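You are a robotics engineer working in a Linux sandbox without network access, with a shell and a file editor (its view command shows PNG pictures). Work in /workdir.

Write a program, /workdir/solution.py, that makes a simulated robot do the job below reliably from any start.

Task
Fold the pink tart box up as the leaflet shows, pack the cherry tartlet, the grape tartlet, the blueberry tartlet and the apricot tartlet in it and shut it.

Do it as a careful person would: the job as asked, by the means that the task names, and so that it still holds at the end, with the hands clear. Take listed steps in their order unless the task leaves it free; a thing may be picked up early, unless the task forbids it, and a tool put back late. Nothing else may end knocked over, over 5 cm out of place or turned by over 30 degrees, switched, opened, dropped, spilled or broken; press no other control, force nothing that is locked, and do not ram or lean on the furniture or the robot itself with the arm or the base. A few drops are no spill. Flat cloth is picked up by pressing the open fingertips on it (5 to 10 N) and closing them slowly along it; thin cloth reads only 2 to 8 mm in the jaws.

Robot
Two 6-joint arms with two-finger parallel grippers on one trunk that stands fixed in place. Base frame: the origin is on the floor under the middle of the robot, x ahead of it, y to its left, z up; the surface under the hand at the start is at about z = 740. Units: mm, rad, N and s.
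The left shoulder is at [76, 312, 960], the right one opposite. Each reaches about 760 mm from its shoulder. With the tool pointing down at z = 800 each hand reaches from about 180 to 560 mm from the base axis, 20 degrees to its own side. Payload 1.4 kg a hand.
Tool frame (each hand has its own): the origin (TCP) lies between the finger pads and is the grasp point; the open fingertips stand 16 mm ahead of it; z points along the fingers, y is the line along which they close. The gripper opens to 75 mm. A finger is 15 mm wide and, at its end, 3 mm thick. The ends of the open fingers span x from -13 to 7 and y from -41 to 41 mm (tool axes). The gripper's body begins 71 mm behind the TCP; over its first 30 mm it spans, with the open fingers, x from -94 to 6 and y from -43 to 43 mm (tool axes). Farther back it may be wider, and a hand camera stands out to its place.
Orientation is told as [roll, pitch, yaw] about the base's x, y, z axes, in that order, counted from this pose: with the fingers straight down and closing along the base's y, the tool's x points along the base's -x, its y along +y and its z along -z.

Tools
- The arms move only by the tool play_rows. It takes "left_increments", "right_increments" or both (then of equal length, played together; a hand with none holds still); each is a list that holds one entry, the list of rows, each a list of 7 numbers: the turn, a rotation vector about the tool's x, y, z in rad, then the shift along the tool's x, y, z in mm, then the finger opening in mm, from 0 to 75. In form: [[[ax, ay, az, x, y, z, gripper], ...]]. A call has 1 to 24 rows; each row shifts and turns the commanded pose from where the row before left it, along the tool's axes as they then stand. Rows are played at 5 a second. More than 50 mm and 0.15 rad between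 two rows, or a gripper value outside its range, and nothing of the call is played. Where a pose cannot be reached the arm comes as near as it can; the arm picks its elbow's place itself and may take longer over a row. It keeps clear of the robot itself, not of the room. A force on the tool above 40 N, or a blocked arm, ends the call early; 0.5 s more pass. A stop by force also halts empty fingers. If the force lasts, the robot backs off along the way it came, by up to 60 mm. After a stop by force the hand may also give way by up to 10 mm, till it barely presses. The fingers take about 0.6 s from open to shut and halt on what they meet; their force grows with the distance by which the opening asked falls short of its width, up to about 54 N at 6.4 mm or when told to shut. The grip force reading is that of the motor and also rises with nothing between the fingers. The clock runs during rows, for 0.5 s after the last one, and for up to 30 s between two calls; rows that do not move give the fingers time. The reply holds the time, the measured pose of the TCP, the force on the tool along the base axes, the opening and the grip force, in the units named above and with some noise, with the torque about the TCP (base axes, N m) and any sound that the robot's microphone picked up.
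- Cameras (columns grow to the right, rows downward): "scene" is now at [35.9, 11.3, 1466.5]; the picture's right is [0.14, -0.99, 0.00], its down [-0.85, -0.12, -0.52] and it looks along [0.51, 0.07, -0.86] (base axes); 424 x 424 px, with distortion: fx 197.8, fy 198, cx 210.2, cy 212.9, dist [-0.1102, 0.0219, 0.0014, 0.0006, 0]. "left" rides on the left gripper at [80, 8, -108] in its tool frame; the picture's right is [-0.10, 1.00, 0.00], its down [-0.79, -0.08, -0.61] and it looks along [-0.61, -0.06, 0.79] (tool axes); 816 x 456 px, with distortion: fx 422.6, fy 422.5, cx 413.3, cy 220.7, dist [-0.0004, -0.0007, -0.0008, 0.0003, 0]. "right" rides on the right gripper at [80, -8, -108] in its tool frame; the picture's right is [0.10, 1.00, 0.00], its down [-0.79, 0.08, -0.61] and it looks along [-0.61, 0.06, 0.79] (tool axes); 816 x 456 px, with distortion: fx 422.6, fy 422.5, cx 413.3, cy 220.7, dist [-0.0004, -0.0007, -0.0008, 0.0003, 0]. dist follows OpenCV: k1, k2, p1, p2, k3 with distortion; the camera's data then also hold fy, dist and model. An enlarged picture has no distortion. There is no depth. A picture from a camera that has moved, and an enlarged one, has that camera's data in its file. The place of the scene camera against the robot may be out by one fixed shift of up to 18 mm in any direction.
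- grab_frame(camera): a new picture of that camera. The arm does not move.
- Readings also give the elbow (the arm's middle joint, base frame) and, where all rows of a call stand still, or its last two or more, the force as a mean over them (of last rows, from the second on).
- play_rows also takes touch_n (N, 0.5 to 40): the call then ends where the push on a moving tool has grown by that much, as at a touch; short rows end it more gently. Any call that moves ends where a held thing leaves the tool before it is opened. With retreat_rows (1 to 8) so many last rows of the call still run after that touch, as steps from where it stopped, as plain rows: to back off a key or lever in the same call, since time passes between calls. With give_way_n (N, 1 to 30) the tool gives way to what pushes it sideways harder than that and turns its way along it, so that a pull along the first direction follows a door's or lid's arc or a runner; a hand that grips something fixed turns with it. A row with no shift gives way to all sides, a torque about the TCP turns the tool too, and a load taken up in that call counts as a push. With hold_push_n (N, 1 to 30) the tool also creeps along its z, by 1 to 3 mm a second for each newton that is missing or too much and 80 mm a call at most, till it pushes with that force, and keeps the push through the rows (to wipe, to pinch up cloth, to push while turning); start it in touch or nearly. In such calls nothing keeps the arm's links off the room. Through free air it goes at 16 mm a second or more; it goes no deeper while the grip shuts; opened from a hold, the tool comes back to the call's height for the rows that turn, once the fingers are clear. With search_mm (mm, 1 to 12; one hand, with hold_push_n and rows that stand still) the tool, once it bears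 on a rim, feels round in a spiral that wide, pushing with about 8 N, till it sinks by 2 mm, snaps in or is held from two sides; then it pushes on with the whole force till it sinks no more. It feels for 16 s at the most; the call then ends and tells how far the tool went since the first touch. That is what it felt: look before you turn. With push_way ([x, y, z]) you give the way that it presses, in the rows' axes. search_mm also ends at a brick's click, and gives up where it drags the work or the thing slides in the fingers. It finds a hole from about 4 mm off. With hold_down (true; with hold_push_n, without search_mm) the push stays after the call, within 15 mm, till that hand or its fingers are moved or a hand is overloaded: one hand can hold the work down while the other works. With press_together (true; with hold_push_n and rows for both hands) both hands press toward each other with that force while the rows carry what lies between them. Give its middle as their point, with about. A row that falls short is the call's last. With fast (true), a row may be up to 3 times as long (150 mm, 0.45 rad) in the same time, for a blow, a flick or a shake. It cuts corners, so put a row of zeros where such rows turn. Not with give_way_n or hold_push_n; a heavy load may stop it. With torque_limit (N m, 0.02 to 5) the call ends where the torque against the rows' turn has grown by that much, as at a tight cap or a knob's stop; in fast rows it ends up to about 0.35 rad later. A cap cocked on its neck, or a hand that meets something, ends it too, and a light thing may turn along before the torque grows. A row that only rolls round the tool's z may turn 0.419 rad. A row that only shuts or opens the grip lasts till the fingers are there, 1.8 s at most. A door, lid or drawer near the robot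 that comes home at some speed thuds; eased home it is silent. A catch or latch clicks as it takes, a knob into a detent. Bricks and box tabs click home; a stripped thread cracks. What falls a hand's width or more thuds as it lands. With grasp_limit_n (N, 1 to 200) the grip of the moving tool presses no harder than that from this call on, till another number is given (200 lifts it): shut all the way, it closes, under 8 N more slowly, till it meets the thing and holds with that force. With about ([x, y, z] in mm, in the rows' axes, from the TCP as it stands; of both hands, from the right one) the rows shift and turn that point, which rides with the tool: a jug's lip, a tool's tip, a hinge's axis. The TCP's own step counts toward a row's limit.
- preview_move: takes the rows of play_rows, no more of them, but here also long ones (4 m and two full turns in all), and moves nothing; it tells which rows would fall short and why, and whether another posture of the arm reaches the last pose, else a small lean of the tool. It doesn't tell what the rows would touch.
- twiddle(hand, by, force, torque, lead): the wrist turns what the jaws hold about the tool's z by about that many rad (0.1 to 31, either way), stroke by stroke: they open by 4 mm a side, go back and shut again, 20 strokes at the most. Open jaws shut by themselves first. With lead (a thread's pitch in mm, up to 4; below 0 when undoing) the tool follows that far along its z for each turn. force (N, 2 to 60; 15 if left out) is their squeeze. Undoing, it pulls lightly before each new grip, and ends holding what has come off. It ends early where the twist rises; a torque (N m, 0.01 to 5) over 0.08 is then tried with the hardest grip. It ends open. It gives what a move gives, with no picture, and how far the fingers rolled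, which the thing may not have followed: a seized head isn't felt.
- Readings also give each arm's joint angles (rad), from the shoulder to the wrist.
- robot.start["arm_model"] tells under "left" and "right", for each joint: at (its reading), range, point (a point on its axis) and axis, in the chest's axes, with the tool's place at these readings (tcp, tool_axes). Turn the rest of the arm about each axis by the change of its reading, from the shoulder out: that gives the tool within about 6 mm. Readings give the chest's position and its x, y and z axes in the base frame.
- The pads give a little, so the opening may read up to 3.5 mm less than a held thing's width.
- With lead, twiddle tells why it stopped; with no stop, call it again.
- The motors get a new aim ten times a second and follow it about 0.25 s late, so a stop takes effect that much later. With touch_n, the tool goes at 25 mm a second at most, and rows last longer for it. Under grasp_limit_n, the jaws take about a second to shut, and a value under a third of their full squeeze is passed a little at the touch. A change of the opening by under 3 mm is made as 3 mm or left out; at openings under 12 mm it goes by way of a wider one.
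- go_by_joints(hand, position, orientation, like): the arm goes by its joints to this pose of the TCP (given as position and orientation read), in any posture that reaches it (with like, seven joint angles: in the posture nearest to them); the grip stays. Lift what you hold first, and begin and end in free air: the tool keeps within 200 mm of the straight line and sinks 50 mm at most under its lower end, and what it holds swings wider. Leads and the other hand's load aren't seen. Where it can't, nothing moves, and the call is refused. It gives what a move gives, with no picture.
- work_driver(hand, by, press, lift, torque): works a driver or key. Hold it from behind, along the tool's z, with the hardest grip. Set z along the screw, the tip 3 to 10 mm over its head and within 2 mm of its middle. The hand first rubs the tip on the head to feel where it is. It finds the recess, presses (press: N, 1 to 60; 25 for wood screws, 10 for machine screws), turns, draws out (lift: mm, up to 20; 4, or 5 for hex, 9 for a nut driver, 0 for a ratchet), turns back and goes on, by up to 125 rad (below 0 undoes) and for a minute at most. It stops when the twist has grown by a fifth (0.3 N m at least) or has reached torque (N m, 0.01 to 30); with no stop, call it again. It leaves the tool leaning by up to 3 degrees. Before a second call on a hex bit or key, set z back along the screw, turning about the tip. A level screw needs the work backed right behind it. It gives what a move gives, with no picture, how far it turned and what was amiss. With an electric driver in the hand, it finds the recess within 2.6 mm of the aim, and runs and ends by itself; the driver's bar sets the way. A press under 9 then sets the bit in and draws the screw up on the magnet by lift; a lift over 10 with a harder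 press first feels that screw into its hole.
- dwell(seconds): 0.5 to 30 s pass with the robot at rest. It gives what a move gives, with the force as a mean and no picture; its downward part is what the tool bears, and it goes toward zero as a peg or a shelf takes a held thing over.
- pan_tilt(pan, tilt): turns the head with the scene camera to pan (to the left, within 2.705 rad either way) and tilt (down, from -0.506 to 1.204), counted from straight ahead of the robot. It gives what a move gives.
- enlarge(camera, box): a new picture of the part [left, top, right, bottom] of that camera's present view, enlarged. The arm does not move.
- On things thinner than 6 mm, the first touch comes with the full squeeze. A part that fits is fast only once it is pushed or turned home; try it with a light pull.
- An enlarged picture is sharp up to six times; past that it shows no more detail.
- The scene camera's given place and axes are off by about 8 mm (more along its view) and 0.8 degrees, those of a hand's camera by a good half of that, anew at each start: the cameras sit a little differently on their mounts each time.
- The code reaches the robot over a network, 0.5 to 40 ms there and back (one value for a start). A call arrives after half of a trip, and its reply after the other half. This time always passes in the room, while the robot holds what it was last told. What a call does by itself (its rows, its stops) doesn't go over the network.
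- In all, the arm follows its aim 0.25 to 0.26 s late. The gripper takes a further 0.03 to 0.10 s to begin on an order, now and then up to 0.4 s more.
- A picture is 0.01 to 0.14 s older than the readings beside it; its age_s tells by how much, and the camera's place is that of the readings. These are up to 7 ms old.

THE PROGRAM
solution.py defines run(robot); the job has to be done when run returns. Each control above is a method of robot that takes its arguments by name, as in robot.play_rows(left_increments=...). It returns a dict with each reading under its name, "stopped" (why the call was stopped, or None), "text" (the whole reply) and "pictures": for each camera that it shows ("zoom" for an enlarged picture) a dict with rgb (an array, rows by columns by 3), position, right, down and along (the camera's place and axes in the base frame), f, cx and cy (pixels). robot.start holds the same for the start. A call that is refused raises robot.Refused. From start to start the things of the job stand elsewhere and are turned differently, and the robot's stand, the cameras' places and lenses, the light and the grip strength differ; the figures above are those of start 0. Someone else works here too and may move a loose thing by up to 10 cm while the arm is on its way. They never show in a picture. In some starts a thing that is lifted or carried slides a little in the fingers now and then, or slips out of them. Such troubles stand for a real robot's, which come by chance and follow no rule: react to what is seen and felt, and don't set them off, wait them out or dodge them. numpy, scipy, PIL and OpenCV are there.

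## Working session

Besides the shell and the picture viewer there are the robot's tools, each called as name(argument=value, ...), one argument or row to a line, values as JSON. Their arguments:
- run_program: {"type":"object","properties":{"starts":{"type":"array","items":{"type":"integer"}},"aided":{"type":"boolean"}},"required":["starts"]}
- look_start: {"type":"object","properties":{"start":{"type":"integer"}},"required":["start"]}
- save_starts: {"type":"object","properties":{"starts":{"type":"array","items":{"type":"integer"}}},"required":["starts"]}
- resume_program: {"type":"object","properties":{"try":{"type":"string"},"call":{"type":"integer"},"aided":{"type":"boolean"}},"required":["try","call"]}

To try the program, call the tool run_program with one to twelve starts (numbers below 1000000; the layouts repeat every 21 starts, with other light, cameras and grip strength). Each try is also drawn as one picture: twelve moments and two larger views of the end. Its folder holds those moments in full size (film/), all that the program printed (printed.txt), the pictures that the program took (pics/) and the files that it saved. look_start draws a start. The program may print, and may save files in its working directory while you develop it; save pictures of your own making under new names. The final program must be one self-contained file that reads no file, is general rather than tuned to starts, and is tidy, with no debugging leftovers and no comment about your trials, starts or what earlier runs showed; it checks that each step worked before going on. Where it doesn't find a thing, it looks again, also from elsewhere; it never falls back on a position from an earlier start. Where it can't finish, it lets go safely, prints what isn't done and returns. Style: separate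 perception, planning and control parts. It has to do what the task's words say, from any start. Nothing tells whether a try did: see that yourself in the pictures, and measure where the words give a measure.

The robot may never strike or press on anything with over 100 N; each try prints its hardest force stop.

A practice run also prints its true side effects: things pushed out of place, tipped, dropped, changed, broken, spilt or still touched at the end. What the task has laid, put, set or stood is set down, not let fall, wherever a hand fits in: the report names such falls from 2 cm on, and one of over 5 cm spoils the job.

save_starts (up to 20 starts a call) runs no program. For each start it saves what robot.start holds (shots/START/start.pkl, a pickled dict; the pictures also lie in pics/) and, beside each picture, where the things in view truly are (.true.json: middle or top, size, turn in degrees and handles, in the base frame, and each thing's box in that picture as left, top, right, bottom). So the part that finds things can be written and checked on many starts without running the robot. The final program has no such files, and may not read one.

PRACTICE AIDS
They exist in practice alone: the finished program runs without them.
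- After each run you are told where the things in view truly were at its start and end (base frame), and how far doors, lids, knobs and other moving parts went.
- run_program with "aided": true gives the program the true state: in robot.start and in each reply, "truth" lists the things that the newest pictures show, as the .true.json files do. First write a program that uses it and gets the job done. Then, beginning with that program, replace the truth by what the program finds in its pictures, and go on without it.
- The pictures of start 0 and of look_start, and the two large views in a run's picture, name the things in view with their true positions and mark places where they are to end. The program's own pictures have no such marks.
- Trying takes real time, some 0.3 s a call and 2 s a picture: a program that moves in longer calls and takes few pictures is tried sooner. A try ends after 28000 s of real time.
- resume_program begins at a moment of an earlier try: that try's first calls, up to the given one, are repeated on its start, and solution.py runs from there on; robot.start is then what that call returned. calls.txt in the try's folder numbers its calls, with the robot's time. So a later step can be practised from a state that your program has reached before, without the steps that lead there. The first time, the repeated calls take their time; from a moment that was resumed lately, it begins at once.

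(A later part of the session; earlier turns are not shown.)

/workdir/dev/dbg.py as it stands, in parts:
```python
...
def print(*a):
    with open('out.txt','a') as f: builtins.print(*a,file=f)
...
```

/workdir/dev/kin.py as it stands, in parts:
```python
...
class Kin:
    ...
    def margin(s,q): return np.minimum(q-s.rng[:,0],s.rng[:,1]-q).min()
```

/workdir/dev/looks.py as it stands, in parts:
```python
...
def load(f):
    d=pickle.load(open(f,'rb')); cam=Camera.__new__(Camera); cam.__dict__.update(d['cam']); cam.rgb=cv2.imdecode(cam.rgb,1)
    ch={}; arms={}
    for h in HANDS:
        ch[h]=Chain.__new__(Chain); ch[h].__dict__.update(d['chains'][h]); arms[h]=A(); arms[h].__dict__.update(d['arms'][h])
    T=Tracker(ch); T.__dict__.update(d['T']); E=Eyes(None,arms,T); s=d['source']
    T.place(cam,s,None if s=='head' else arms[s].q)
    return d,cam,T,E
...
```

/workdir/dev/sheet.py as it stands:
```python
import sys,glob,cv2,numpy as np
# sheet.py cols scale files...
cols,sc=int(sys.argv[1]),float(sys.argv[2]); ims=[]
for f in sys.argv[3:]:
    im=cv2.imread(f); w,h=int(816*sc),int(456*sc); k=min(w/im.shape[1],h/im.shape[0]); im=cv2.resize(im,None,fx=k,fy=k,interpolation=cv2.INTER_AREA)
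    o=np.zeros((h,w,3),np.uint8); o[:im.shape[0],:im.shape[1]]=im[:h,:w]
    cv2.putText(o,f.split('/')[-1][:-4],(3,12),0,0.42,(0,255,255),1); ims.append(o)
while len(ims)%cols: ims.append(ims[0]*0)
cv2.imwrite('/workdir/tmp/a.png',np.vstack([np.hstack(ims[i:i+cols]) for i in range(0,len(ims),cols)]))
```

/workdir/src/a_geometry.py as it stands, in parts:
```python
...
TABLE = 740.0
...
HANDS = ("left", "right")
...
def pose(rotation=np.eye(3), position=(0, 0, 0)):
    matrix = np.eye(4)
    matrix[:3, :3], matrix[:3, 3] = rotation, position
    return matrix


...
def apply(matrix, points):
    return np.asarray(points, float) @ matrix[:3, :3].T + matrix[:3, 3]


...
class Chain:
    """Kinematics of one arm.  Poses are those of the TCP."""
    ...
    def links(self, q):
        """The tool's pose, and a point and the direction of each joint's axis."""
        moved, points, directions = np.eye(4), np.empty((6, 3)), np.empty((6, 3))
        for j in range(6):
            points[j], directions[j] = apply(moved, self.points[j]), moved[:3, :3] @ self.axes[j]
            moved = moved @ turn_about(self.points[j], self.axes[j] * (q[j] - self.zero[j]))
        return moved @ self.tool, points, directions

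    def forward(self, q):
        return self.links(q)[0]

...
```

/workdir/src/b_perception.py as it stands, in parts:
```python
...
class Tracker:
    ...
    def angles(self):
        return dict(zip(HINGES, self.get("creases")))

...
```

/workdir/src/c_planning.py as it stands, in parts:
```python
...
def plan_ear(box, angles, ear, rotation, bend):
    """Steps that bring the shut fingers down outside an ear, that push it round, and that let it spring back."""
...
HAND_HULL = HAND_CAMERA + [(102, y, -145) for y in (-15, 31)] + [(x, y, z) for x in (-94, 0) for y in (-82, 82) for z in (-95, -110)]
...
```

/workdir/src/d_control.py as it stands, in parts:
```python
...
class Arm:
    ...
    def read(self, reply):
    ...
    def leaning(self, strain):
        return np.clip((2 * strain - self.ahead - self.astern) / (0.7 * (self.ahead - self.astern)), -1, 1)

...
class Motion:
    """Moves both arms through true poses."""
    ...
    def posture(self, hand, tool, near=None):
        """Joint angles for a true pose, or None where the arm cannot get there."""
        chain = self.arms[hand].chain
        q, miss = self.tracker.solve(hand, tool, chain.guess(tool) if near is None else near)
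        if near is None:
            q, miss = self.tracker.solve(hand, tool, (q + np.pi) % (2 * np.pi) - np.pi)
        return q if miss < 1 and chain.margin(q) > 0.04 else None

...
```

```bash
cd /workdir; awk '/== CP 631/{f=1} f' runs/080_start30/out.txt | cut -c1-200 | head -120
```

```text
== CP 631 t=1044 pack the tartlets | (383,-123,1)y-1 NS=91 FS=90 NBE=88 FBE=88 back=33 lid=-1 flap=56 NW=95 FW=90 
  look#633 l 0.94 204 err(-1,-4,1) 
#634 clamp_box l[-68 41 33][-95 41 33] e[-0 1 -1] F[-2 3 2] g26/0 | 
#636 clamp_box l[-79 38 34] e[3 -2 -0] F[-2 3 9] g2/28 | (385,-123,1)y0 NS=90 
#638 lower_lid r[-2 -255 101] e[-2 4 1] F[3 -4 -0] g0/42 | 
#639 lower_lid r[0 -240 129] e[0 1 3] F[0 -0 -2] g0/42 | 
#640 lower_lid r[0 -216 148] e[0 2 -1] F[3 -4 -0] g0/42 | lid=1 
#641 lower_lid r[-1 -192 166] e[-1 0 -1] F[4 -2 -0] g0/41 | lid=2 
#642 lower_lid r[1 -165 181] e[1 1 -0] F[4 -3 0] g0/42 | lid=3 
#643 lower_lid r[0 -140 191] e[0 -2 1] F[4 -3 -0] g0/42 | NBE=89 lid=4 
#644 lower_lid r[0 -118 192] e[0 1 1] F[4 -3 1] g0/41 | lid=5 
#645 lower_lid r[-0 -101 189] e[-0 -0 -1] F[4 -4 -0] g0/41 | 
#646 lower_lid r[-1 -85 186] e[-1 -2 -2] F[4 -2 -0] g0/42 | lid=6 
#647 lower_lid r[1 -67 183] e[1 -2 -1] F[4 -3 1] g0/41 | NBE=90 lid=9 
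#648 lower_lid r[-1 -50 177] e[-1 -1 -0] F[4 -2 1] g0/42 | lid=17 
#649 lower_lid r[-1 -40 170] e[-1 -1 -1] F[0 -2 3] g0/41 | lid=23 
#650 lower_lid r[1 -28 164] e[1 1 -0] F[0 -2 2] g0/41 | lid=28 
#651 lower_lid r[1 -18 157] e[1 3 2] F[-1 -1 3] g0/42 | lid=34 
#652 unclamp_box l[-80 35 35] e[-2 -3 1] F[-3 6 2] g2/28 | (386,-123,2)y0 
#654 unclamp_box l[3 164 119][3 176 102] e[3 -0 0] F[-4 1 1] g20/0 | (387,-124,1)y0 back=90 
#655 lower_lid r[1 -13 147] e[1 1 -0] F[-0 -1 3] g0/42 | lid=39 
#656 lower_lid r[1 -7 138] e[1 -0 -0] F[1 -1 4] g0/41 | lid=44 
#657 lower_lid r[0 -2 128] e[0 -0 -1] F[0 -1 3] g0/42 | lid=50 
#658 lower_lid r[-0 2 120] e[-0 -0 -0] F[-1 -1 3] g0/42 | (387,-123,1)y0 lid=54 
#659 lower_lid r[-0 5 110] e[-0 -0 -0] F[-1 -1 2] g0/42 | lid=59 
#660 lower_lid r[0 7 101] e[0 -0 0] F[0 -1 3] g0/42 | lid=64 
#661 lower_lid r[0 9 91] e[0 0 -1] F[1 -1 3] g0/42 | lid=70 
  look#662 l 0.78 68c err(-4,-3,-0) 
#663 tuck_flap r[0 2 95] e[0 -1 0] F[-1 -2 -2] g0/42 | lid=66 
#664 tuck_flap l[-31 138 82][29 138 81] e[-1 0 -1] F[4 -2 -1] g60/0 | 
  look#665 l 0.65 87c err(-2,-4,-1) 
#666 follow_both l[-29 106 85][31 106 85] e[1 -1 3] F[-5 3 1] g60/0 r[-1 2 91] e[-1 -1 -3] F[-5 -1 1] g0/41 | lid=68 
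#667 follow_both l[-29 108 81][31 108 81] e[1 0 -1] F[-3 0 2] g60/0 r[-0 3 92] e[-0 -1 -2] F[-0 -1 -3] g0/41 | flap=57 
#668 follow_both l[29 105 75][-31 105 75] e[-1 1 -0] F[0 1 2] g60/0 r[-0 4 95] e[-0 1 1] F[5 -0 -0] g0/42 | flap=65 
#669 follow_both l[28 97 68][-32 97 69] e[-2 -2 0] F[-4 4 2] g60/0 r[-1 3 95] e[-1 -0 0] F[-2 -0 0] g0/42 | lid=74 flap=75 
#670 follow_both l[31 88 64][-30 89 64] e[1 -4 2] F[-4 4 -0] g60/0 r[3 3 97] e[3 -1 2] F[-5 -1 1] g0/42 | (387,-130,1)y-1 lid=75 flap=76 
#671 follow_both l[-28 92 61][32 92 61] e[2 -0 -2] F[3 -2 1] g60/0 r[1 5 95] e[1 2 1] F[-1 -1 2] g0/41 | lid=73 flap=69 
#672 follow_both l[-29 87 58][31 87 58] e[1 2 -1] F[-4 4 1] g60/0 r[0 4 95] e[0 0 0] F[3 0 -0] g0/41 | (387,-132,1)y-1 lid=74 flap=73 
#673 follow_both l[-30 78 55][31 79 55] e[1 1 -1] F[-4 5 1] g60/0 r[0 3 96] e[0 -1 2] F[4 0 0] g0/41 | (387,-133,1)y0 flap=85 
#674 tuck_flap l[-30 83 48][31 84 47] e[0 6 -8] F[-0 2 -2] g60/0 r[-0 6 84] e[-0 -0 -4] F[0 -3 8] g0/42 | (387,-134,1)y0 lid=80 flap=78 
#675 tuck_flap l[26 97 38][-35 95 40] e[-4 17 -17] F[1 2 -3] g60/0 r[-5 4 70] e[-5 -5 -11] F[0 -3 8] g0/42 | (383,-139,1)y0 lid=86 flap=49 
slope 0.15984667654273982
#676 tuck_flap r[-5 5 65] e[-5 -7 -5] F[-1 -2 7] g0/42 | (383,-140,1)y0 lid=88 flap=38 
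#677 tuck_flap l[-29 142 62][32 142 62] e[1 3 -4] F[4 -1 -1] g60/0 | lid=86 flap=36 
#678 press_lid r[-4 8 62] e[-4 -5 -4] F[-0 -2 9] g0/41 | flap=26 
#679 press_lid r[-4 8 62] e[-4 -4 -4] F[-3 -3 5] g0/42 | (384,-139,1)y0 
#680 press_lid r[-3 11 64] e[-3 -1 -2] F[-1 -2 0] g0/42 | (384,-138,1)y0 flap=36 
#681 press_lid r[-1 13 65] e[-1 1 -1] F[1 1 0] g0/42 | (384,-137,1)y0 flap=41 
#682 press_lid r[2 14 62] e[2 0 3] F[-3 -1 7] g0/42 | flap=29 
#683 press_lid r[1 15 61] e[1 2 2] F[-2 -1 10] g0/42 | lid=87 flap=23 
#684 press_lid r[1 15 61] e[1 2 2] F[-1 -2 10] g0/41 | flap=19 
#685 press_lid r[2 14 60] e[2 0 1] F[-2 1 9] g0/42 | flap=17 
#686 press_lid r[1 15 59] e[1 1 7] F[-2 -2 12] g0/42 | lid=88 flap=6 
#687 press_lid r[2 13 58] e[2 -1 6] F[-6 -2 17] g0/41 | flap=0 
#689 press_lid r[3 -82 158] e[3 -5 -0] F[0 0 -2] g0/42 | (384,-138,1)y0 back=57 lid=58 flap=17 
#691 travel l[-162 524 198][-163 585 199] e[0 -1 4] F[4 1 1] g60/0 | NBE=88 
#692 travel r[-155 -307 195] e[-2 -3 0] F[3 -1 1] g0/42 | back=53 lid=55 
  look#693 h 0.86 268c err(0,-4,-0) back=52/53 lid=56/55 flap=94/17! score
  look#695 l 0.93 188 err(-0,-4,0) flap=94/17!
#696 clamp_box l[-66 41 34][-93 40 34] e[2 1 -0] F[-1 4 2] g26/0 | 
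#700 clamp_box l[-87 40 32] e[-5 0 -3] F[2 -1 8] g2/28 | (381,-138,2)y0 
#702 lower_lid r[-3 -68 184] e[-3 6 -0] F[5 -2 0] g0/42 | (381,-138,1)y0 
#703 lower_lid r[-1 -63 182] e[-1 -1 -0] F[0 -1 2] g0/42 | lid=56 
#704 lower_lid r[-1 -48 178] e[-1 2 -1] F[-1 -1 2] g0/42 | lid=58 
#705 lower_lid r[-1 -38 176] e[-1 0 1] F[5 -1 0] g0/41 | lid=60 
#706 lower_lid r[1 -30 175] e[1 -4 4] F[-1 -3 7] g0/42 | lid=62 
#707 lower_lid r[6 -19 172] e[6 -4 7] F[-2 -9 12] g0/42 | (385,-134,1)y2 NBE=94 FW=88 
#708 unclamp_box l[-82 41 33] e[2 -0 1] F[2 -0 3] g2/26 | (386,-133,1)y2 NBE=99 lid=60 FW=87 
#710 unclamp_box l[3 166 119][3 178 102] e[3 2 1] F[-4 -0 1] g20/0 | (384,-119,1)y2 back=67 lid=59 
#711 lower_lid r[5 -7 158] e[5 9 -8] F[3 -3 6] g0/41 | (384,-115,1)y2 
#712 lower_lid r[4 -7 157] e[4 -1 -1] F[4 -3 6] g0/42 | 
#713 lower_lid r[-1 5 154] e[-1 3 3] F[1 -2 5] g0/41 | (381,-101,1)y2 back=68 
#714 lower_lid r[-9 10 137] e[-9 0 -6] F[1 -1 8] g0/41 | (376,-84,1)y2 
#715 lower_lid r[-7 17 129] e[-7 0 -5] F[-1 -3 8] g0/42 | (377,-72,1)y2 
#716 lower_lid r[-4 22 119] e[-4 -1 -7] F[-0 -3 7] g0/42 | (379,-58,1)y1 NBE=105 lid=58 NW=94 
#717 lower_lid r[-1 19 117] e[-1 -1 -7] F[2 -0 -2] g0/42 | FBE=104 
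#718 lower_lid r[-2 12 116] e[-2 -6 -7] F[1 0 -2] g0/42 | NBE=88 back=65 
#719 lower_lid r[-4 18 121] e[-4 2 0] F[-1 -1 -3] g0/42 | 
#720 lower_lid r[-2 16 122] e[-2 3 2] F[-0 1 -2] g0/42 | FBE=93 
#721 lower_lid r[2 11 119] e[2 0 2] F[-2 -0 -3] g0/42 | back=63 lid=59 
#722 lower_lid r[1 12 116] e[1 1 3] F[-5 -2 2] g0/42 | lid=61 
#723 lower_lid r[2 12 112] e[2 2 5] F[-1 -3 6] g0/42 | (379,-56,1)y2 FBE=96 
#724 lower_lid r[3 12 110] e[3 2 8] F[-3 -4 12] g0/42 | FBE=98 back=64 
#725 lower_lid r[6 14 98] e[6 5 1] F[0 -2 7] g0/41 | (380,-46,1)y2 NBE=90 FBE=100 
#726 lower_lid r[-5 0 83] e[-5 -8 -9] F[2 -0 0] g0/42 | NBE=88 FBE=94 back=61 
  look#727 l 0.34 17c err(4,-93,-2) back=88/61! lid=70/61! flap=94/18! FBE=88/94! FW=91/86
Trying to shut the lid: the box does not look as expected.
#728 get_clear l[7 158 209][6 181 176] e[2 0 1] F[0 -1 -2] g40/0 | FBE=93 
#730 get_clear r[-5 -16 157][-5 2 166] e[4 -1 1] F[-0 -0 -3] g20/0 | (380,-43,1)y2 back=53 lid=55 
  look#734 h 0.44 139c err(4,-96,-2) back=88/53! lid=70/55! flap=94/18! FBE=88/93 FW=91/86 score
  look#737 h 0.79 241c err(-1,-4,0) back=53/53 lid=52/55 flap=96/18! FBE=89/93 FW=91/86 score
  look#738 h 0.82 264c err(-1,-4,0) back=53/53 lid=51/55 flap=96/18! FW=91/86 NBE=93/87 score
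  look#740 l 0.87 167c err(-1,-4,-0) lid=51/55 flap=96/18! NBE=93/87
#741 clamp_box l[-69 39 34][-96 39 34] e[-1 -1 -1] F[-1 4 2] g27/0 | 
#743 clamp_box l[-80 35 35] e[1 -5 1] F[-1 4 11] g2/28 | (382,-43,1)y2 
#745 lower_lid r[-3 -80 187] e[-3 1 -0] F[-1 -1 1] g0/41 | 
#746 lower_lid r[-1 -71 184] e[-1 -1 -1] F[0 -1 2] g0/42 | back=54 
#747 lower_lid r[1 -57 183] e[1 1 -0] F[0 -1 2] g0/41 | back=56 lid=57 
#748 lower_lid r[-1 -49 180] e[-1 -1 -1] F[1 -1 2] g0/42 | back=58 lid=59 
#749 lower_lid r[-1 -36 176] e[-1 1 -1] F[0 -1 2] g0/42 | back=61 lid=61 
#750 lower_lid r[-0 -30 173] e[-0 -4 0] F[1 -4 6] g0/41 | lid=62 
#751 lower_lid r[4 -23 172] e[4 -7 6] F[-5 -9 6] g0/42 | (386,-39,1)y4 NBE=90 back=62 FW=86 
#752 lower_lid r[13 -10 171] e[13 -2 12] F[-4 -12 10] g0/41 | (393,-30,1)y8 NBE=98 back=65 lid=61 
#753 unclamp_box l[-71 38 36] e[1 0 1] F[-5 5 5] g3/25 | (394,-29,1)y9 NBE=104 back=66 FW=85 
#755 unclamp_box l[2 165 117][2 177 101] e[2 1 -1] F[-4 -1 1] g20/0 | (387,-11,1)y9 NBE=106 back=67 lid=59 
#756 lower_lid r[-3 13 160] e[-3 20 1] F[1 -2 4] g0/41 | (380,-2,1)y7 FBE=112 
#757 lower_lid r[-11 -3 143] e[-11 -4 -8] F[1 0 2] g0/41 | NBE=102 FBE=105 
#758 lower_lid r[-8 6 140] e[-8 -3 -3] F[-4 -2 3] g0/42 | (384,9,1)y7 NBE=100 FBE=104 
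#759 lower_lid r[4 15 137] e[4 -1 2] F[-5 -4 2] g0/41 | (392,20,1)y7 
#760 lower_lid r[5 14 136] e[5 1 3] F[1 -3 3] g0/41 | 
#761 lower_lid r[4 11 131] e[4 0 0] F[0 -1 -1] g0/42 | 
#762 lower_lid r[0 8 128] e[0 -1 -1] F[-0 -1 -0] g0/42 | 
#763 lower_lid r[-2 4 126] e[-2 -3 -2] F[-3 -0 0] g0/42 | NBE=98 FBE=102 
#764 lower_lid r[-5 4 125] e[-5 -0 -1] F[-4 -3 2] g0/41 | NBE=95 FBE=99 
#765 lower_lid r[-1 7 121] e[-1 1 2] F[-4 -4 4] g0/42 | (394,26,1)y7 
#766 lower_lid r[2 7 117] e[2 -1 5] F[-1 -4 6] g0/42 | (394,27,1)y7 
#767 lower_lid r[5 10 112] e[5 2 7] F[-1 -5 9] g0/41 | (397,33,1)y5 NBE=96 FBE=101 
#768 lower_lid r[5 12 111] e[5 3 12] F[-2 -7 15] g0/42 | NBE=98 FBE=103 NW=92 
Trying to shut the lid: the lid does not come down.
#769 get_clear l[5 160 208][5 183 176] e[3 1 2] F[1 0 -2] g40/0 | NBE=103 FBE=108 back=70 
```

```bash
cd /workdir; python3 dev/sheet.py 2 0.9 runs/080_start30/o0662_left.jpg runs/080_start30/o0665_left.jpg runs/080_start32/o0708_left.jpg runs/080_start32/o0711_left.jpg; cat dev/ev.py; cat dev/looks.py
```

```text
"""evaluate the saved looks: ev.py pattern [v]"""
exec(open('/workdir/dev/looks.py').read())
def ab(n): return ''.join(w[0] for w in n.split()).upper() if ' ' in n else n
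def draw(T,cam):
    im=np.ascontiguousarray(cam.rgb.copy()); f=T.last_fit
    for p,ok in zip(f['pixels'],f['fits']): cv2.circle(im,tuple(np.round(p).astype(int)),2,(0,255,0) if ok else (0,0,255),-1)
    return im
def one(f):
    d,cam,T,E=load(f); t0=time.time(); S=d['scans'] if 'scans' in d else [d['candidates']] if d['candidates'] else []; c=[{k:0 for s in S for k in s[0]}] if S else (); tr=d['truth']
    for k in HINGES:
        if np.isfinite(tr[k]) and not (c and k in c[0]) and abs(np.degrees(T.angles()[k])-tr[k])>2: T.expect(k,np.radians(tr[k]),0.015)
    if S and 'scans' not in d: T.disturb(0,0)
    ok=E.fit(cam,d['source'],S); r=E.last_share; b=T.get('box'); tb=d['box']; g=d['job'].get('gauge')
    e=b[[0,1,5]]-[*tb['centre'][:2],np.radians(tb['yaw']%360-180)]-(0 if g is None else g); e[2]=np.degrees(e[2])
    sc={k:(np.degrees(T.angles()[k]),tr[k]) for k in (c[0] if c else ())}
    return d,cam,T,r,e,sc,time.time()-t0
if __name__=='__main__':
    ims=[]; o=[]
    for f in sorted(glob.glob(f'/workdir/runs/{sys.argv[1]}.pkl')):
        d,cam,T,r,e,sc,dt=one(f); bad=any(abs(a-b)>4 for a,b in sc.values()) or (np.abs(e).max()>4 and d['job'].get('gauge') is not None and int(f[-8:-4])>15) or r[0]<0.65
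        t=f"{f[-8:-4]}{d['source'][0]} {r[0]:.2f}/{r[1]}"+"c"*(r[2]-1)+(f" e{e.round()}" if np.abs(e).max()>2.5 else '')+''.join(f" {ab(k)}={a:.0f}/{b:.0f}" for k,(a,b) in sc.items())
        if bad or len(sys.argv)>2: o.append(('*' if bad else '')+t)
        if bad or len(sys.argv)>2: ims.append((t,draw(T,cam)))
    print(' | '.join(o),f'{dt:.1f}s')
    if ims: sheet(ims[:16],4,0.47)
"""offline access to the saved looks"""
import sys,runpy,pickle,glob,time,numpy as np,cv2,re
src=''.join(open(f).read() for f in sorted(glob.glob('/workdir/src/[a-z]_*.py')))
exec(compile(src,'src','exec'))
np.set_printoptions(precision=2,suppress=True,linewidth=200)
class A: pass
def load(f):
    d=pickle.load(open(f,'rb')); cam=Camera.__new__(Camera); cam.__dict__.update(d['cam']); cam.rgb=cv2.imdecode(cam.rgb,1)
    ch={}; arms={}
    for h in HANDS:
        ch[h]=Chain.__new__(Chain); ch[h].__dict__.update(d['chains'][h]); arms[h]=A(); arms[h].__dict__.update(d['arms'][h])
    T=Tracker(ch); T.__dict__.update(d['T']); E=Eyes(None,arms,T); s=d['source']
    T.place(cam,s,None if s=='head' else arms[s].q)
    return d,cam,T,E
def sheet(ims,cols,sc,out='a'):
    o=[]
    for t,im in ims:
        w,h=int(816*sc),int(456*sc); k=min(w/im.shape[1],h/im.shape[0]); im=cv2.resize(im,None,fx=k,fy=k,interpolation=cv2.INTER_AREA)
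        p=np.zeros((h,w,3),np.uint8); p[:im.shape[0],:im.shape[1]]=(im if im.ndim==3 else im[...,None])[:h,:w]
        cv2.putText(p,t,(3,12),0,0.42,(255,255,0),1); o.append(p)
    while len(o)%cols: o.append(o[0]*0)
    cv2.imwrite(f'/workdir/tmp/{out}.png',np.vstack([np.hstack(o[i:i+cols]) for i in range(0,len(o),cols)])[...,::-1])
```

View /workdir/tmp/a.png

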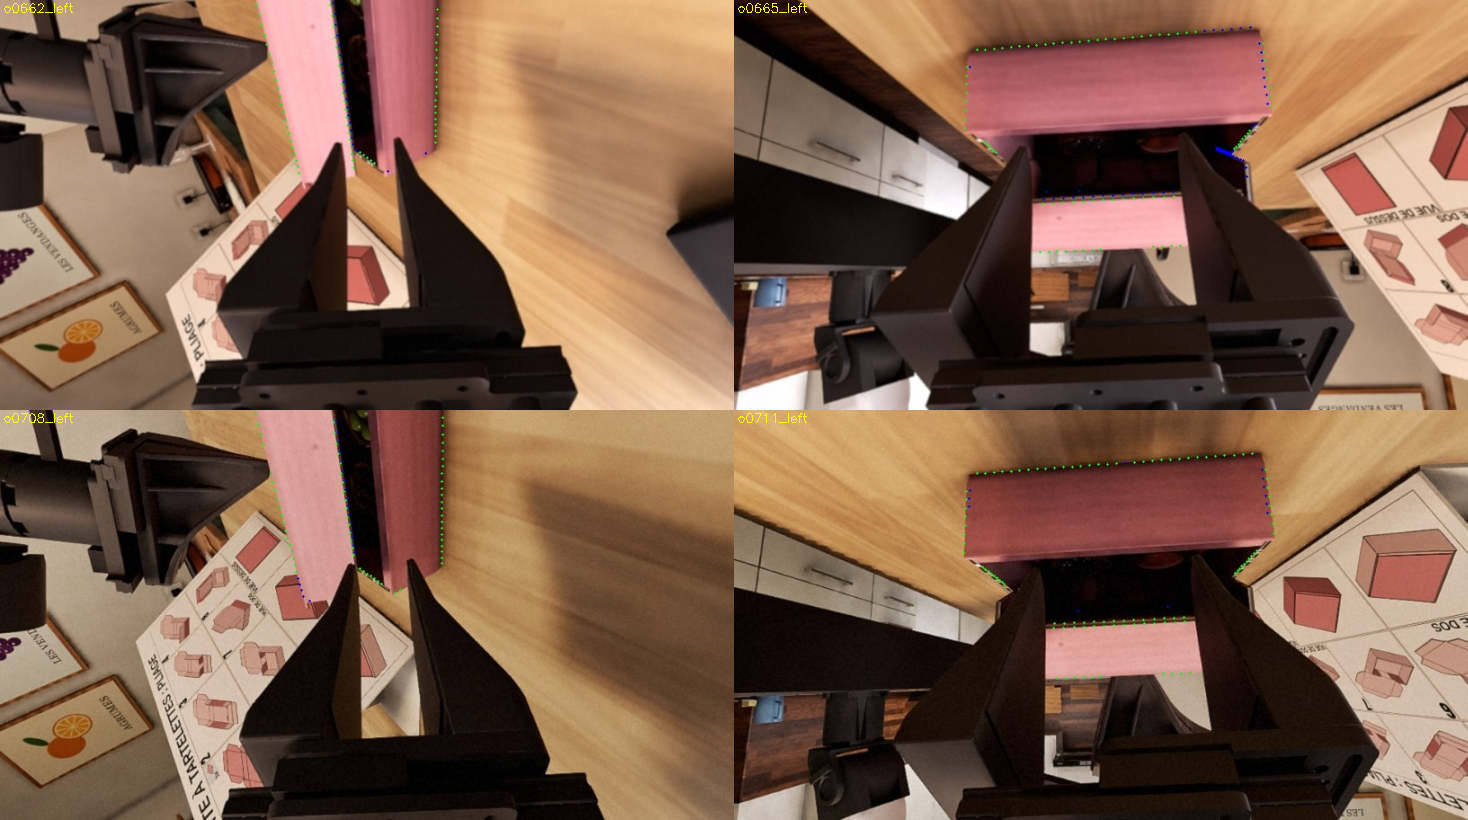

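```bash
cd /workdir; awk '/== CP 167/{f=1} f' runs/080_start35/out.txt | cut -c1-260 | head -70; grep -n -B12 -A12 "slipped" runs/080_start30/out.txt | cut -c1-200
```

```text
== CP 167 t=291 raise the side walls | (394,-182,1)y1 NS=95 FS=85 NBE=-44 FBE=-6 
#169 grip_side r[58 -46 19][108 -46 16] e[0 -1 2] F[-1 -0 2] g50/0 | 
#173 travel l[109 118 76] e[-3 -5 2] F[0 1 3] g0/42 | (392,-181,2)y1 FBE=-4 
  look#174 l 1.00 46 err(1,-3,1) 
#175 turn_ear l[109 120 24] e[-3 -3 1] F[-0 1 1] g0/42 | (391,-181,2)y1 
#176 turn_ear l[101 127 14] e[-2 3 -10] F[5 -3 -3] g0/42 | FFE=-2 
#177 turn_ear l[86 126 29] e[-2 -1 4] F[6 -3 -2] g0/42 | (391,-181,2)y2 FFE=10 
#178 turn_ear l[76 124 30] e[2 -2 4] F[5 -2 -2] g0/41 | (389,-181,2)y2 FFE=20 
#179 turn_ear l[62 116 30] e[1 -4 3] F[4 -2 -2] g0/42 | FFE=39 
#180 turn_ear l[55 109 31] e[4 -2 3] F[6 -1 -2] g0/41 | FFE=53 
#181 turn_ear l[48 102 29] e[3 1 0] F[-3 4 1] g0/42 | FFE=68 
#182 turn_ear l[44 83 37] e[2 -5 8] F[-4 5 1] g0/41 | FFE=98 
#183 turn_ear l[43 77 30] e[1 0 1] F[-4 6 1] g0/41 | FFE=110 
#184 turn_ear l[45 67 29] e[1 -1 0] F[-5 5 1] g0/42 | (390,-181,2)y2 FFE=128 
#185 turn_ear l[51 58 29] e[2 -0 1] F[-5 5 1] g0/42 | FFE=145 
#186 turn_ear l[57 54 27] e[2 2 -0] F[-5 5 2] g0/42 | (391,-180,2)y1 FFE=160 
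#188 turn_ear l[46 98 80] e[3 -2 1] F[1 0 -2] g0/41 | FFE=91 
#189 leave_side r[81 -44 16] e[-3 2 0] F[3 -1 0] g2/33 | 
#191 leave_side r[66 -43 88][106 -43 85] e[2 3 1] F[-0 -1 -1] g40/0 | 
#193 grip_side r[-59 -46 15][-109 -46 12] e[-2 -1 -2] F[0 -1 2] g50/0 | NBE=-42 
#196 travel l[-137 90 71] e[-3 -2 -1] F[1 0 3] g0/42 | (395,-179,2)y1 NS=85 NBE=-5 
  look#197 l 0.85 140c err(-1,-6,1) NBE=-44/-5!
#198 turn_ear l[-136 87 41] e[0 0 0] F[1 -1 2] g0/42 | (396,-179,2)y1 
Trying to turn in the front ears: a move was cut short (row 4 (row 4: the arm would meet the robot's body; short by 5.0 mm and 0.0 rad)).
#199 get_clear l[-138 77 133][-126 91 125] e[4 -4 8] F[-1 -1 -2] g20/0 | 
#201 get_clear r[-63 -43 102][-85 -43 100] e[7 0 4] F[0 0 -2] g22/0 | NBE=-17 
  look#205 h 0.99 331 err(0,-3,1) FFE=92/91 FBE=-3/-4 NFE=-43/-43 NBE=-18/-17 score
#207 grip_side r[-60 -44 17][-110 -44 14] e[-2 1 -0] F[-1 -2 2] g50/0 | 
#211 travel l[-137 93 72] e[-2 0 -0] F[1 1 1] g0/41 | (393,-179,2)y2 NBE=-5 
  look#212 l 0.82 140c err(-0,-4,0) NBE=-16/-5!
#213 turn_ear l[-132 90 43] e[0 0 0] F[1 0 1] g0/41 | 
Trying to turn in the front ears: a move was cut short (row 4 (row 4: the arm would meet the robot's body; short by 11.0 mm and 0.0 rad)).
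#214 get_clear l[-135 79 141][-123 93 133] e[3 -3 14] F[0 -1 -1] g20/0 | 
#216 get_clear r[-66 -41 102][-88 -41 100] e[5 1 4] F[-0 0 -2] g22/0 | NBE=-17 
  look#220 h 0.99 330 err(1,-3,0) FFE=92/91 FBE=-3/-4 NFE=-43/-43 NBE=-17/-17 score
#222 grip_side r[-59 -44 17][-109 -44 14] e[-2 1 -0] F[-0 -1 2] g50/0 | 
#224 travel l[-139 91 71] e[-4 -1 -1] F[1 1 2] g0/42 | (395,-178,2)y2 NBE=-5 
  look#225 l 0.81 131c err(-2,-6,-0) NBE=-17/-5!
#226 turn_ear l[-135 87 44] e[0 0 0] F[-0 0 2] g0/41 | 
Trying to turn in the front ears: a move was cut short (row 4 (row 4: the arm would meet the robot's body; short by 8.0 mm and 0.0 rad)).
#227 get_clear l[-137 76 141][-126 90 133] e[4 -4 12] F[0 -1 -2] g20/0 | 
#229 get_clear r[-64 -43 99][-86 -42 98] e[5 -1 4] F[-0 0 -2] g22/0 | NBE=-17 
  look#233 h 0.99 330 err(0,-3,0) FFE=92/91 FBE=-3/-4 NFE=-43/-43 NBE=-18/-17 score
#235 grip_side r[-58 -43 17][-108 -43 14] e[-1 2 0] F[0 -1 2] g50/0 | 
#239 travel l[-140 92 71] e[-5 -1 -0] F[0 -0 1] g0/42 | (392,-177,2)y2 NBE=-5 
  look#240 l 0.79 135c err(-1,-6,1) NBE=-18/-5!
#241 turn_ear l[-134 89 48] e[0 0 0] F[0 -0 2] g0/41 | 
Trying to turn in the front ears: a move was cut short (row 4 (row 4: the arm would meet the robot's body; short by 13.0 mm and 0.0 rad)).
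#242 get_clear l[-135 76 150][-124 90 142] e[4 -6 17] F[-0 -0 -1] g20/0 | 
#244 get_clear r[-62 -41 104][-84 -41 102] e[8 0 6] F[1 -1 -1] g22/0 | (392,-178,2)y2 NBE=-17 
  look#248 h 0.99 336 err(0,-3,1) FFE=92/91 FBE=-3/-4 NFE=-43/-43 NBE=-17/-17 score
FAILED it did not work in four tries ['exp:2388', 'carry_out:1548']
END 248 459.1 (392,-178,2)y2 NS=86 NFE=-43 NBE=-17 FBE=-4 
389-  tarts#530 l g[468 253 773]e[-5  2  2]
390-#531 take_tartlet l[73 342 43][82 414 44] e[-1 -0 -0] F[1 -1 2] g72/0 | 
391-  tarts#532 l g[468 251 771]e[-5  0  0]
392-#533 take_tartlet l[75 342 18][84 413 18] e[1 1 0] F[-0 0 2] g72/0 | 
393-  held 47.5 1.9 [473.0, 252.0, 762.0] inbox[ 90. 375.  22.] tilt0
394-#537 take_tartlet l[70 355 17][75 402 17] e[-6 2 -3] F[-2 1 -0] g48/2 | 
395-  held 47.5 2.6 [469.0, 253.0, 764.0] inbox[ 86. 376.  24.] tilt1
396-#539 take_tartlet l[75 354 21][81 401 21] e[-1 1 -2] F[-1 1 -3] g48/2 | 
397-  held 47.5 2.3 [473.0, 252.0, 768.0] inbox[ 90. 375.  28.] tilt1
398-#541 set_down_tartlet l[79 354 55][85 401 56] e[4 1 -1] F[2 0 -2] g48/2 | 
399-#543 set_down_tartlet l[-42 19 75] e[-1 -9 1] F[-4 7 -0] g0/41 | 
400-#543 set_down_tartlet l[-42 19 75] e[-1 -9 1] F[-4 7 -0] g0/41 | 
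401:Moving the grape tartlet: it slipped out of the fingers.
402-#544 get_clear l[-43 9 161][-42 29 158] e[-0 -1 5] F[3 -4 2] g20/0 | 
403-  tarts#547 h a[389 306 778]e[-5 -6  7] g[447 185 780]e[-6 -5  9] b[339 240 776]e[-3 -4  5]
404-  grasp grape [ 8.44  0.   -0.29 -0.04]
405-  tarts#549 l g[448 189 772]e[-5 -1  1]
406-#550 take_tartlet l[51 284 42][72 353 43] e[3 3 -0] F[0 -0 2] g72/0 | 
407-  tarts#553 l g[450 189 773]e[-3 -1  2]
408-#554 take_tartlet l[51 280 20][71 349 20] e[1 -1 0] F[-1 0 2] g72/0 | 
409-  held 46.4 3.0 [453.0, 191.0, 762.0] inbox[ 70. 314.  22.] tilt0
410-#558 set_down_tartlet l[55 294 52][68 339 52] e[1 1 -2] F[2 -1 -3] g46/4 | 
411-#559 set_down_tartlet l[-42 3 77][-40 49 76] e[-0 -3 3] F[-7 7 -0] g46/3 | 
412-  look#560 l 0.99 156 err(-2,-3,-1) 
413-  over [348.0, -97.0, 816.0] inbox[-35.  26.  76.] tilt1
```

```bash
cd /workdir; cat dev/dry.py; python3 dev/dry.py 5 2>&1 | tail -20
```

```text
"""Kinematic dry run of solution.py: python3 dev/dry.py START"""
import sys,os,json,pickle,runpy,numpy as np
from scipy.spatial.transform import Rotation
def truth_of(n):
    t=json.load(open(f'/workdir/shots/{n}/pics/000_scene.true.json'))
    return t if isinstance(t,list) else [v for v in t.values() if isinstance(v,list)][0]
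class Fake:
    class Refused(Exception): pass
    dry=True
    def __init__(s,n,G):
        s.G=G; s.start=pickle.load(open(f'/workdir/shots/{n}/start.pkl','rb')); s.start['truth']=truth_of(n); s.start['truth']+=[dict(name=v,now=0.) for v in ('pink tart box '+x for x in G['TN'].values()) if v not in [t['name'] for t in s.start['truth']]]
        s.ch={h:G['Chain'](s.start,h) for h in G['HANDS']}; s.q={h:c.zero.copy() for h,c in s.ch.items()}
        s.cmd={h:s.ch[h].forward(s.q[h]) for h in s.q}; s.op={h:75. for h in s.q}; s.qc=dict(s.q); s.t=0
    def reply(s):
        r=dict(s.start); r['clock']=s.t
        for h in s.q:
            T=s.ch[h].forward(s.q[h]); r[h+'_position']=T[:3,3].tolist(); r[h+'_orientation']=Rotation.from_matrix(T[:3,:3]@s.G['POINTING_DOWN']).as_euler('xyz').tolist()
            r[h+'_joint angles']=np.insert(s.q[h],2,0).tolist(); r[h+'_opening']=s.op[h]
        r['pictures']=dict(r['pictures'],zoom=r['pictures']['scene']); r['stopped']=None; r['heard']='click'
        return r
    lim=200
    def play_rows(s,**k):
        s.lim=k.get('grasp_limit_n',s.lim)
        for h in s.q:
            rows=k.get(h+'_increments')
            if rows:
                assert 1<=len(rows[0])<=24
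                for row in rows[0]:
                    assert np.linalg.norm(row[:3])<=0.15 and np.linalg.norm(row[3:6])<=50 and 0<=row[6]<=75,row
                    s.cmd[h]=s.cmd[h]@s.G['pose'](s.G['turn'](row[:3]),row[3:6]); s.qc[h]=s.ch[h].solve(s.cmd[h],np.maximum(s.qc[h],[-9,-9,0.3,-9,-9,-9]))[0]; s.q[h]=np.clip(s.q[h],s.qc[h]-[0.005,0.019,0.008,0.012,0.0145,0.012],s.qc[h]+[0.005,0.025,0.018,0.014,0.0145,0.012]); s.op[h]=max(row[6],{20:40,3.5:45}.get(s.lim,0))
                n=len(rows[0])
        s.t+=0.5+0.2*n
        return s.reply()
    def low(s,tool,op,mg):
        G=s.G
        if 'pts' not in s.__dict__: s.pts=np.vstack([[(x,y,z) for x in np.linspace(-94,6,5) for y in (-43,43) for z in range(-131,-70,10)],[(x,y,z) for x in (60,102) for y in (-31,31) for z in (-95,-125)]]); s.lows={}
        P=G['apply'](tool,np.vstack([s.pts,G['finger_points'](op)[::4]])); import traceback
        who=[f.name for f in traceback.extract_stack()]; who='/'.join(w for w in who[who.index('exp')+1:-2] if w not in('move','follow','<listcomp>'))
        s.__dict__.setdefault('tk',{}); s.tk[who]=min(s.tk.get(who,999),G['apply'](tool,G['HAND_HULL'])[:,0].min())
        s.__dict__.setdefault('mg',{}); s.mg[who]=min(s.mg.get(who,9),mg)
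        for lim in (0,40):
            z=P[P[:,1]>lim,2].min(initial=999)-740; s.lows[who,lim]=min(s.lows.get((who,lim),999),z)
    def go_by_joints(s,hand,position,orientation,like):
        s.qc[hand]=s.q[hand]=np.delete(like,2); s.cmd[hand]=s.ch[hand].forward(s.q[hand]); s.t+=3; return s.reply()
    def __getattr__(s,n): return lambda **k: s.reply()
if __name__=='__main__':
    os.makedirs('/workdir/tmp/dry',exist_ok=True); os.chdir('/workdir/tmp/dry')
    G=runpy.run_path('/workdir/solution.py')
    for n in sys.argv[1:]:
        if os.path.exists('out.txt'): os.remove('out.txt')
        F=Fake(int(n),G); b=[t for t in F.start['truth'] if t['name']=='pink tart box'][0]['centre']; G['run'].__globals__['find_box']=lambda *c:([397,-188,0],1)
        try: G['run'](F); print(n,'ok',round(F.t),'s; lowest over y>0/35:',*(f'{k[0]} {v:.0f}/{F.lows[k[0],40]:.0f}' for k,v in F.lows.items() if k[1]==0 and v<45),'\n margins',*(f'{k} {v:.2f}' for k,v in F.mg.items() if v<0.15),'\n trunk',*(f'{k} {v:.0f}' for k,v in F.tk.items() if v<165 and 'pack' in k)); os.system("grep -E 'grasp|Packing|Moving' out.txt")
        except G['Failed'] as e:
            import traceback; print(n,'FAILED',e,[f.lineno for f in traceback.extract_tb(e.__traceback__)], traceback.extract_tb(e.__traceback__)[2].line[:150])
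  grasp cherry [ 8.44  0.24 -0.29 -1.45]
  grasp grape [ 8.46  0.08 -0.53 -0.65]
  grasp blueberry [ 7.65  0.4  -0.44 -1.76]
  grasp apricot [ 7.3   0.48 -0.63 -0.77]
5 ok 683 s; lowest over y>0/35: carry_out/raise_sides/hold/travel 32/54 carry_out/raise_sides/hold 26/58 carry_out/raise_sides/let_go -57/-36 carry_out/raise_front 19/38 carry_out/lock_front/roll_front 38/43 carry_out/pack_all/pack/move_tartlet/take_tartlet 16/16 carry_out/pack_all/pack/move_tartlet/dsd/set_down_tartlet 24/24 carry_out/shut/lower_lid/clamp_box 25/25 carry_out/shut/lower_lid/unclamp_box 13/13 
 margins carry_out/pack_all/move_box 0.13 carry_out/pack_all/move_box/leave_side 0.13 
 trunk carry_out/pack_all/move_box/grip_side/travel 122 carry_out/pack_all/move_box/travel 162 carry_out/pack_all/park/travel 114 carry_out/pack_all/pack/move_tartlet/take_tartlet/travel 138
```

```bash
cd /workdir; cat > tmp/h.py <<'E'
exec(open('/workdir/dev/looks.py').read())
L=pickle.load(open('runs/080_start35/log.pkl','rb'))
d,cam,T,E=load('runs/080_start35/look0197.pkl')
for i in (196,198,213,226,241):
    n,k,r=L[i-1]
    q=np.array(r['left_joint angles'])[Chain.USED]
    tool,pts,_=T.chains['left'].links(q)
    H=apply(tool,HAND_HULL)
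    print(i,r['left_position'],r['left_orientation'],'hull',H[H[:,0].argmin()],'joints',pts[2:].round().tolist(),r['left_elbow'], r['right_position'], r['right_elbow'])
    print([ (a,b) for a,b in r.items() if 'far' in a or a=='stopped'])
E
python3 tmp/h.py; grep -h "CP.*raise the side" runs/0[78]*/out.txt | sed 's/.*|//' 
```

```text
196 [249.4, -104.5, 831.6] [-0.419, -0.357, -0.541] hull [149.12   8.93 926.02] joints [[141.0, 171.0, 1188.0], [255.0, -10.0, 1054.0], [292.0, -69.0, 1008.0], [276.0, -58.0, 959.0]] [141.0, 171.0, 1187.9] [317.1, -235.1, 767.3] [184.0, -313.0, 1202.0]
[('stopped', None)]
198 [252.0, -108.8, 802.3] [-0.427, -0.375, -0.541] hull [151.16   5.5  893.79] joints [[150.0, 157.0, 1178.0], [255.0, -12.0, 1024.0], [293.0, -72.0, 979.0], [278.0, -62.0, 930.0]] [150.0, 157.0, 1178.0] [317.1, -235.1, 767.3] [184.0, -313.0, 1202.0]
[('stopped', None), ('left hand out of reach, approached as far as the arm can', "row 4 (row 4: the arm would meet the robot's body; short by 5.0 mm and 0.0 rad)")]
213 [252.4, -106.2, 804.8] [-0.424, -0.382, -0.517] hull [147.98   5.9  895.36] joints [[147.0, 161.0, 1181.0], [253.0, -7.0, 1026.0], [291.0, -68.0, 982.0], [276.0, -58.0, 932.0]] [147.0, 160.9, 1180.8] [315.5, -234.5, 767.6] [185.1, -313.0, 1202.2]
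[('stopped', None), ('left hand out of reach, approached as far as the arm can', "row 4 (row 4: the arm would meet the robot's body; short by 11.0 mm and 0.0 rad)")]
226 [250.3, -109.5, 805.8] [-0.436, -0.379, -0.527] hull [148.32   4.71 896.08] joints [[148.0, 159.0, 1180.0], [253.0, -10.0, 1026.0], [291.0, -71.0, 982.0], [276.0, -60.0, 932.0]] [146.9, 160.1, 1180.3] [316.7, -233.5, 764.8] [188.1, -312.9, 1200.9]
[('stopped', None), ('left hand out of reach, approached as far as the arm can', "row 4 (row 4: the arm would meet the robot's body; short by 8.0 mm and 0.0 rad)")]
241 [248.3, -108.6, 809.8] [-0.422, -0.384, -0.511] hull [142.73   2.98 900.  ] joints [[144.0, 162.0, 1183.0], [248.0, -9.0, 1031.0], [285.0, -70.0, 987.0], [271.0, -60.0, 937.0]] [144.0, 163.0, 1183.1] [314.7, -234.2, 768.1] [184.9, -312.9, 1201.9]
[('stopped', None), ('left hand out of reach, approached as far as the arm can', "row 4 (row 4: the arm would meet the robot's body; short by 13.0 mm and 0.0 rad)")]
 (394,-193,2)y-1 NS=94 FS=86 NBE=-42 FBE=-9 
 (406,-185,2)y1 NS=94 NFE=-43 NBE=-43 FBE=-6 
 (393,-198,2)y3 NS=94 NFE=-43 NBE=-43 FBE=-7 
 (393,-185,1)y-2 NS=96 FS=84 NBE=-44 FBE=-5 
 (409,-192,2)y0 NS=94 FS=84 NBE=-43 FBE=-5 
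 (397,-188,2)y1 NS=94 NFE=-42 NBE=-42 FBE=-7 
 (399,-182,2)y-2 NS=95 FS=85 NBE=-44 FBE=-6 
 (392,-197,2)y0 NS=94 FS=85 NFE=-43 NBE=-43 FBE=-7 
 (408,-196,2)y0 NS=95 NFE=-44 NBE=-44 FBE=-5 
 (405,-195,2)y0 NS=95 NFE=-44 NBE=-44 FBE=-6 
 (398,-191,2)y1 NS=94 NFE=-42 NBE=-42 FBE=-5 
 (391,-190,2)y0 NS=95 FS=86 NBE=-43 FBE=-9 
 (400,-181,2)y-2 NS=95 FS=84 NBE=-44 FBE=-4 
 (413,-180,2)y-1 NS=94 FS=87 NBE=-43 FBE=-12 
 (387,-199,2)y-1 NS=95 FS=85 NFE=-43 NBE=-43 FBE=-6 
 (394,-182,1)y1 NS=95 FS=85 NBE=-44 FBE=-6 
```

```bash
cd /workdir; cat > tmp/h.py <<'E'
exec(open('/workdir/dev/looks.py').read())
d,cam,T,E=load('runs/080_start35/look0197.pkl')
M=Motion.__new__(Motion); M.tracker=T; M.arms=E.arms
for h in HANDS: M.arms[h].chain=T.chains[h]
ang=T.angles()
for rot in [(0.5,0,-0.6),(0.5,-0.1,-0.6),(0.5,-0.2,-0.6),(0.5,0,-0.9),(0.5,0,-1.2),(0.5,-0.1,-0.9),(0.4,-0.1,-0.9),(0.5,0,-1.5),(0.6,0,-0.9)]:
    o=[]
    for place in ((397,-188),(375,-188),(419,-188),(397,-210),(397,-166),(381,-204),(413,-204)):
        box=pose(position=(*place,TABLE)); st=[s for p in plan_ear(box,ang,'near front ear',leaning(*rot),2.65) for s in p]
        qs=[M.posture('left',s.tool) for s in st]
        if any(q is None for q in qs): o.append('  --  '); continue
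        ch=T.chains['left']
        o.append(f"{min(apply(ch.forward(q),HAND_HULL)[:,0].min() for q in qs):.0f}/{min(ch.margin(q) for q in qs):.2f}/{min(q[2] for q in qs):.2f}")
    print(rot,*o)
E
python3 tmp/h.py
```

```text
(0.5, 0, -0.6) 160/1.04/1.36 138/1.06/1.46 183/0.97/1.25 159/1.01/1.24 161/1.06/1.47 143/1.06/1.35 176/0.97/1.19
(0.5, -0.1, -0.6) 172/0.90/1.22 150/0.97/1.34 195/0.83/1.08 171/0.87/1.08 173/0.92/1.34 155/0.93/1.22 188/0.82/1.01
(0.5, -0.2, -0.6) 181/0.75/1.04 159/0.83/1.19 203/0.66/0.86 180/0.72/0.88 182/0.78/1.18 164/0.79/1.05 196/0.66/0.78
(0.5, 0, -0.9) 184/1.04/1.36 161/1.09/1.45 206/0.98/1.24 182/1.01/1.23 185/1.06/1.47 167/1.06/1.34 199/0.97/1.18
(0.5, 0, -1.2) 178/1.05/1.38 155/1.09/1.47 200/0.99/1.27 177/1.02/1.24 179/1.08/1.49 161/1.07/1.35 193/0.99/1.20
(0.5, -0.1, -0.9) 196/0.90/1.22 174/0.97/1.34 219/0.83/1.08 195/0.87/1.08 197/0.93/1.34 179/0.93/1.21 212/0.83/1.01
(0.4, -0.1, -0.9) 197/0.77/1.05 175/0.83/1.18 219/0.69/0.88 196/0.72/0.86 198/0.80/1.19 180/0.79/1.02 212/0.68/0.78
(0.5, 0, -1.5) 172/1.07/1.41 150/1.06/1.50 194/1.02/1.31 171/1.04/1.29 173/1.04/1.53 155/1.09/1.39 187/1.01/1.25
(0.6, 0, -0.9) 183/1.06/1.49 161/0.98/1.59 205/1.12/1.39 182/1.14/1.38 184/0.98/1.59 166/1.06/1.48 198/1.12/1.34
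```

```bash
cd /workdir; cat dev/coll.py | head -40; cat tmp/ed.py; cat dev/br.sh
```

```text
"""closest approach between panels: exec after marg.py"""
def slab_points(name,sp=1.0):
    o=PANELS[name].outline; P=np.vstack([np.linspace(a,b,int(np.linalg.norm(b-a)/sp)+2) for a,b in zip(o,np.roll(o,-1,0))])
    return np.vstack([np.c_[P,np.full(len(P),z)] for z in (0,1.5,3)])
SL={n:slab_points(n) for n in PANELS}
def gap(poses,a,b):
    best=(99,)
    for u,v in ((a,b),(b,a)):
        W=apply(poses[u],SL[u]); L=apply(np.linalg.inv(poses[v]),W)
        do=PANELS[v].outside(L); dz=np.abs(L[:,2]-1.5)-1.5
        d=np.where((do>0)&(dz>0),np.hypot(do,dz),np.maximum(do,dz)); i=d.argmin()
        if d[i]<best[0]: best=(round(float(d[i]),1),W[i].round(0).tolist(),u+' edge')
    return best
def state(**k):
    n={'S':'far side','E':'far front ear','BE':'far back ear','W':'far wing'}
    return fold(np.eye(4),{n.get(a,a):np.radians(v) for a,v in k.items()})
def sub(path,a,b,n=1):
    s=open(path).read(); assert s.count(a)>=1,(path,a); assert n==0 or s.count(a)==n,(path,a,s.count(a)); open(path,'w').write(s.replace(a,b))
def cut(path,a,b,new):
    """replace from the start of a up to the start of b"""
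    s=open(path).read(); assert s.count(a)==1,(a,s.count(a)); i=s.index(a); j=s.index(b,i+len(a)) if b else len(s); open(path,'w').write(s[:i]+new+s[j:])
A='src/a_geometry.py'; B='src/b_perception.py'; C='src/c_planning.py'; D='src/d_control.py'; E='src/e_job.py'; P='dev/e.py'; G='dev/dbg.py'
#!/bin/bash
# brief: only the angle changes per call
awk '/^== CP|FAILED|cut short|^END|SOUND/{print ""; print; next} /^#/{n=$2; i=index($0,"| "); t=substr($0,i+2); sub(/ +$/,"",t); if(t!=""){ if(n!=last) printf " %s:",n; last=n; printf "%s;",t}}' "$1"/out.txt | grep -v '^$' | cut -c1-${2:-1500}
```

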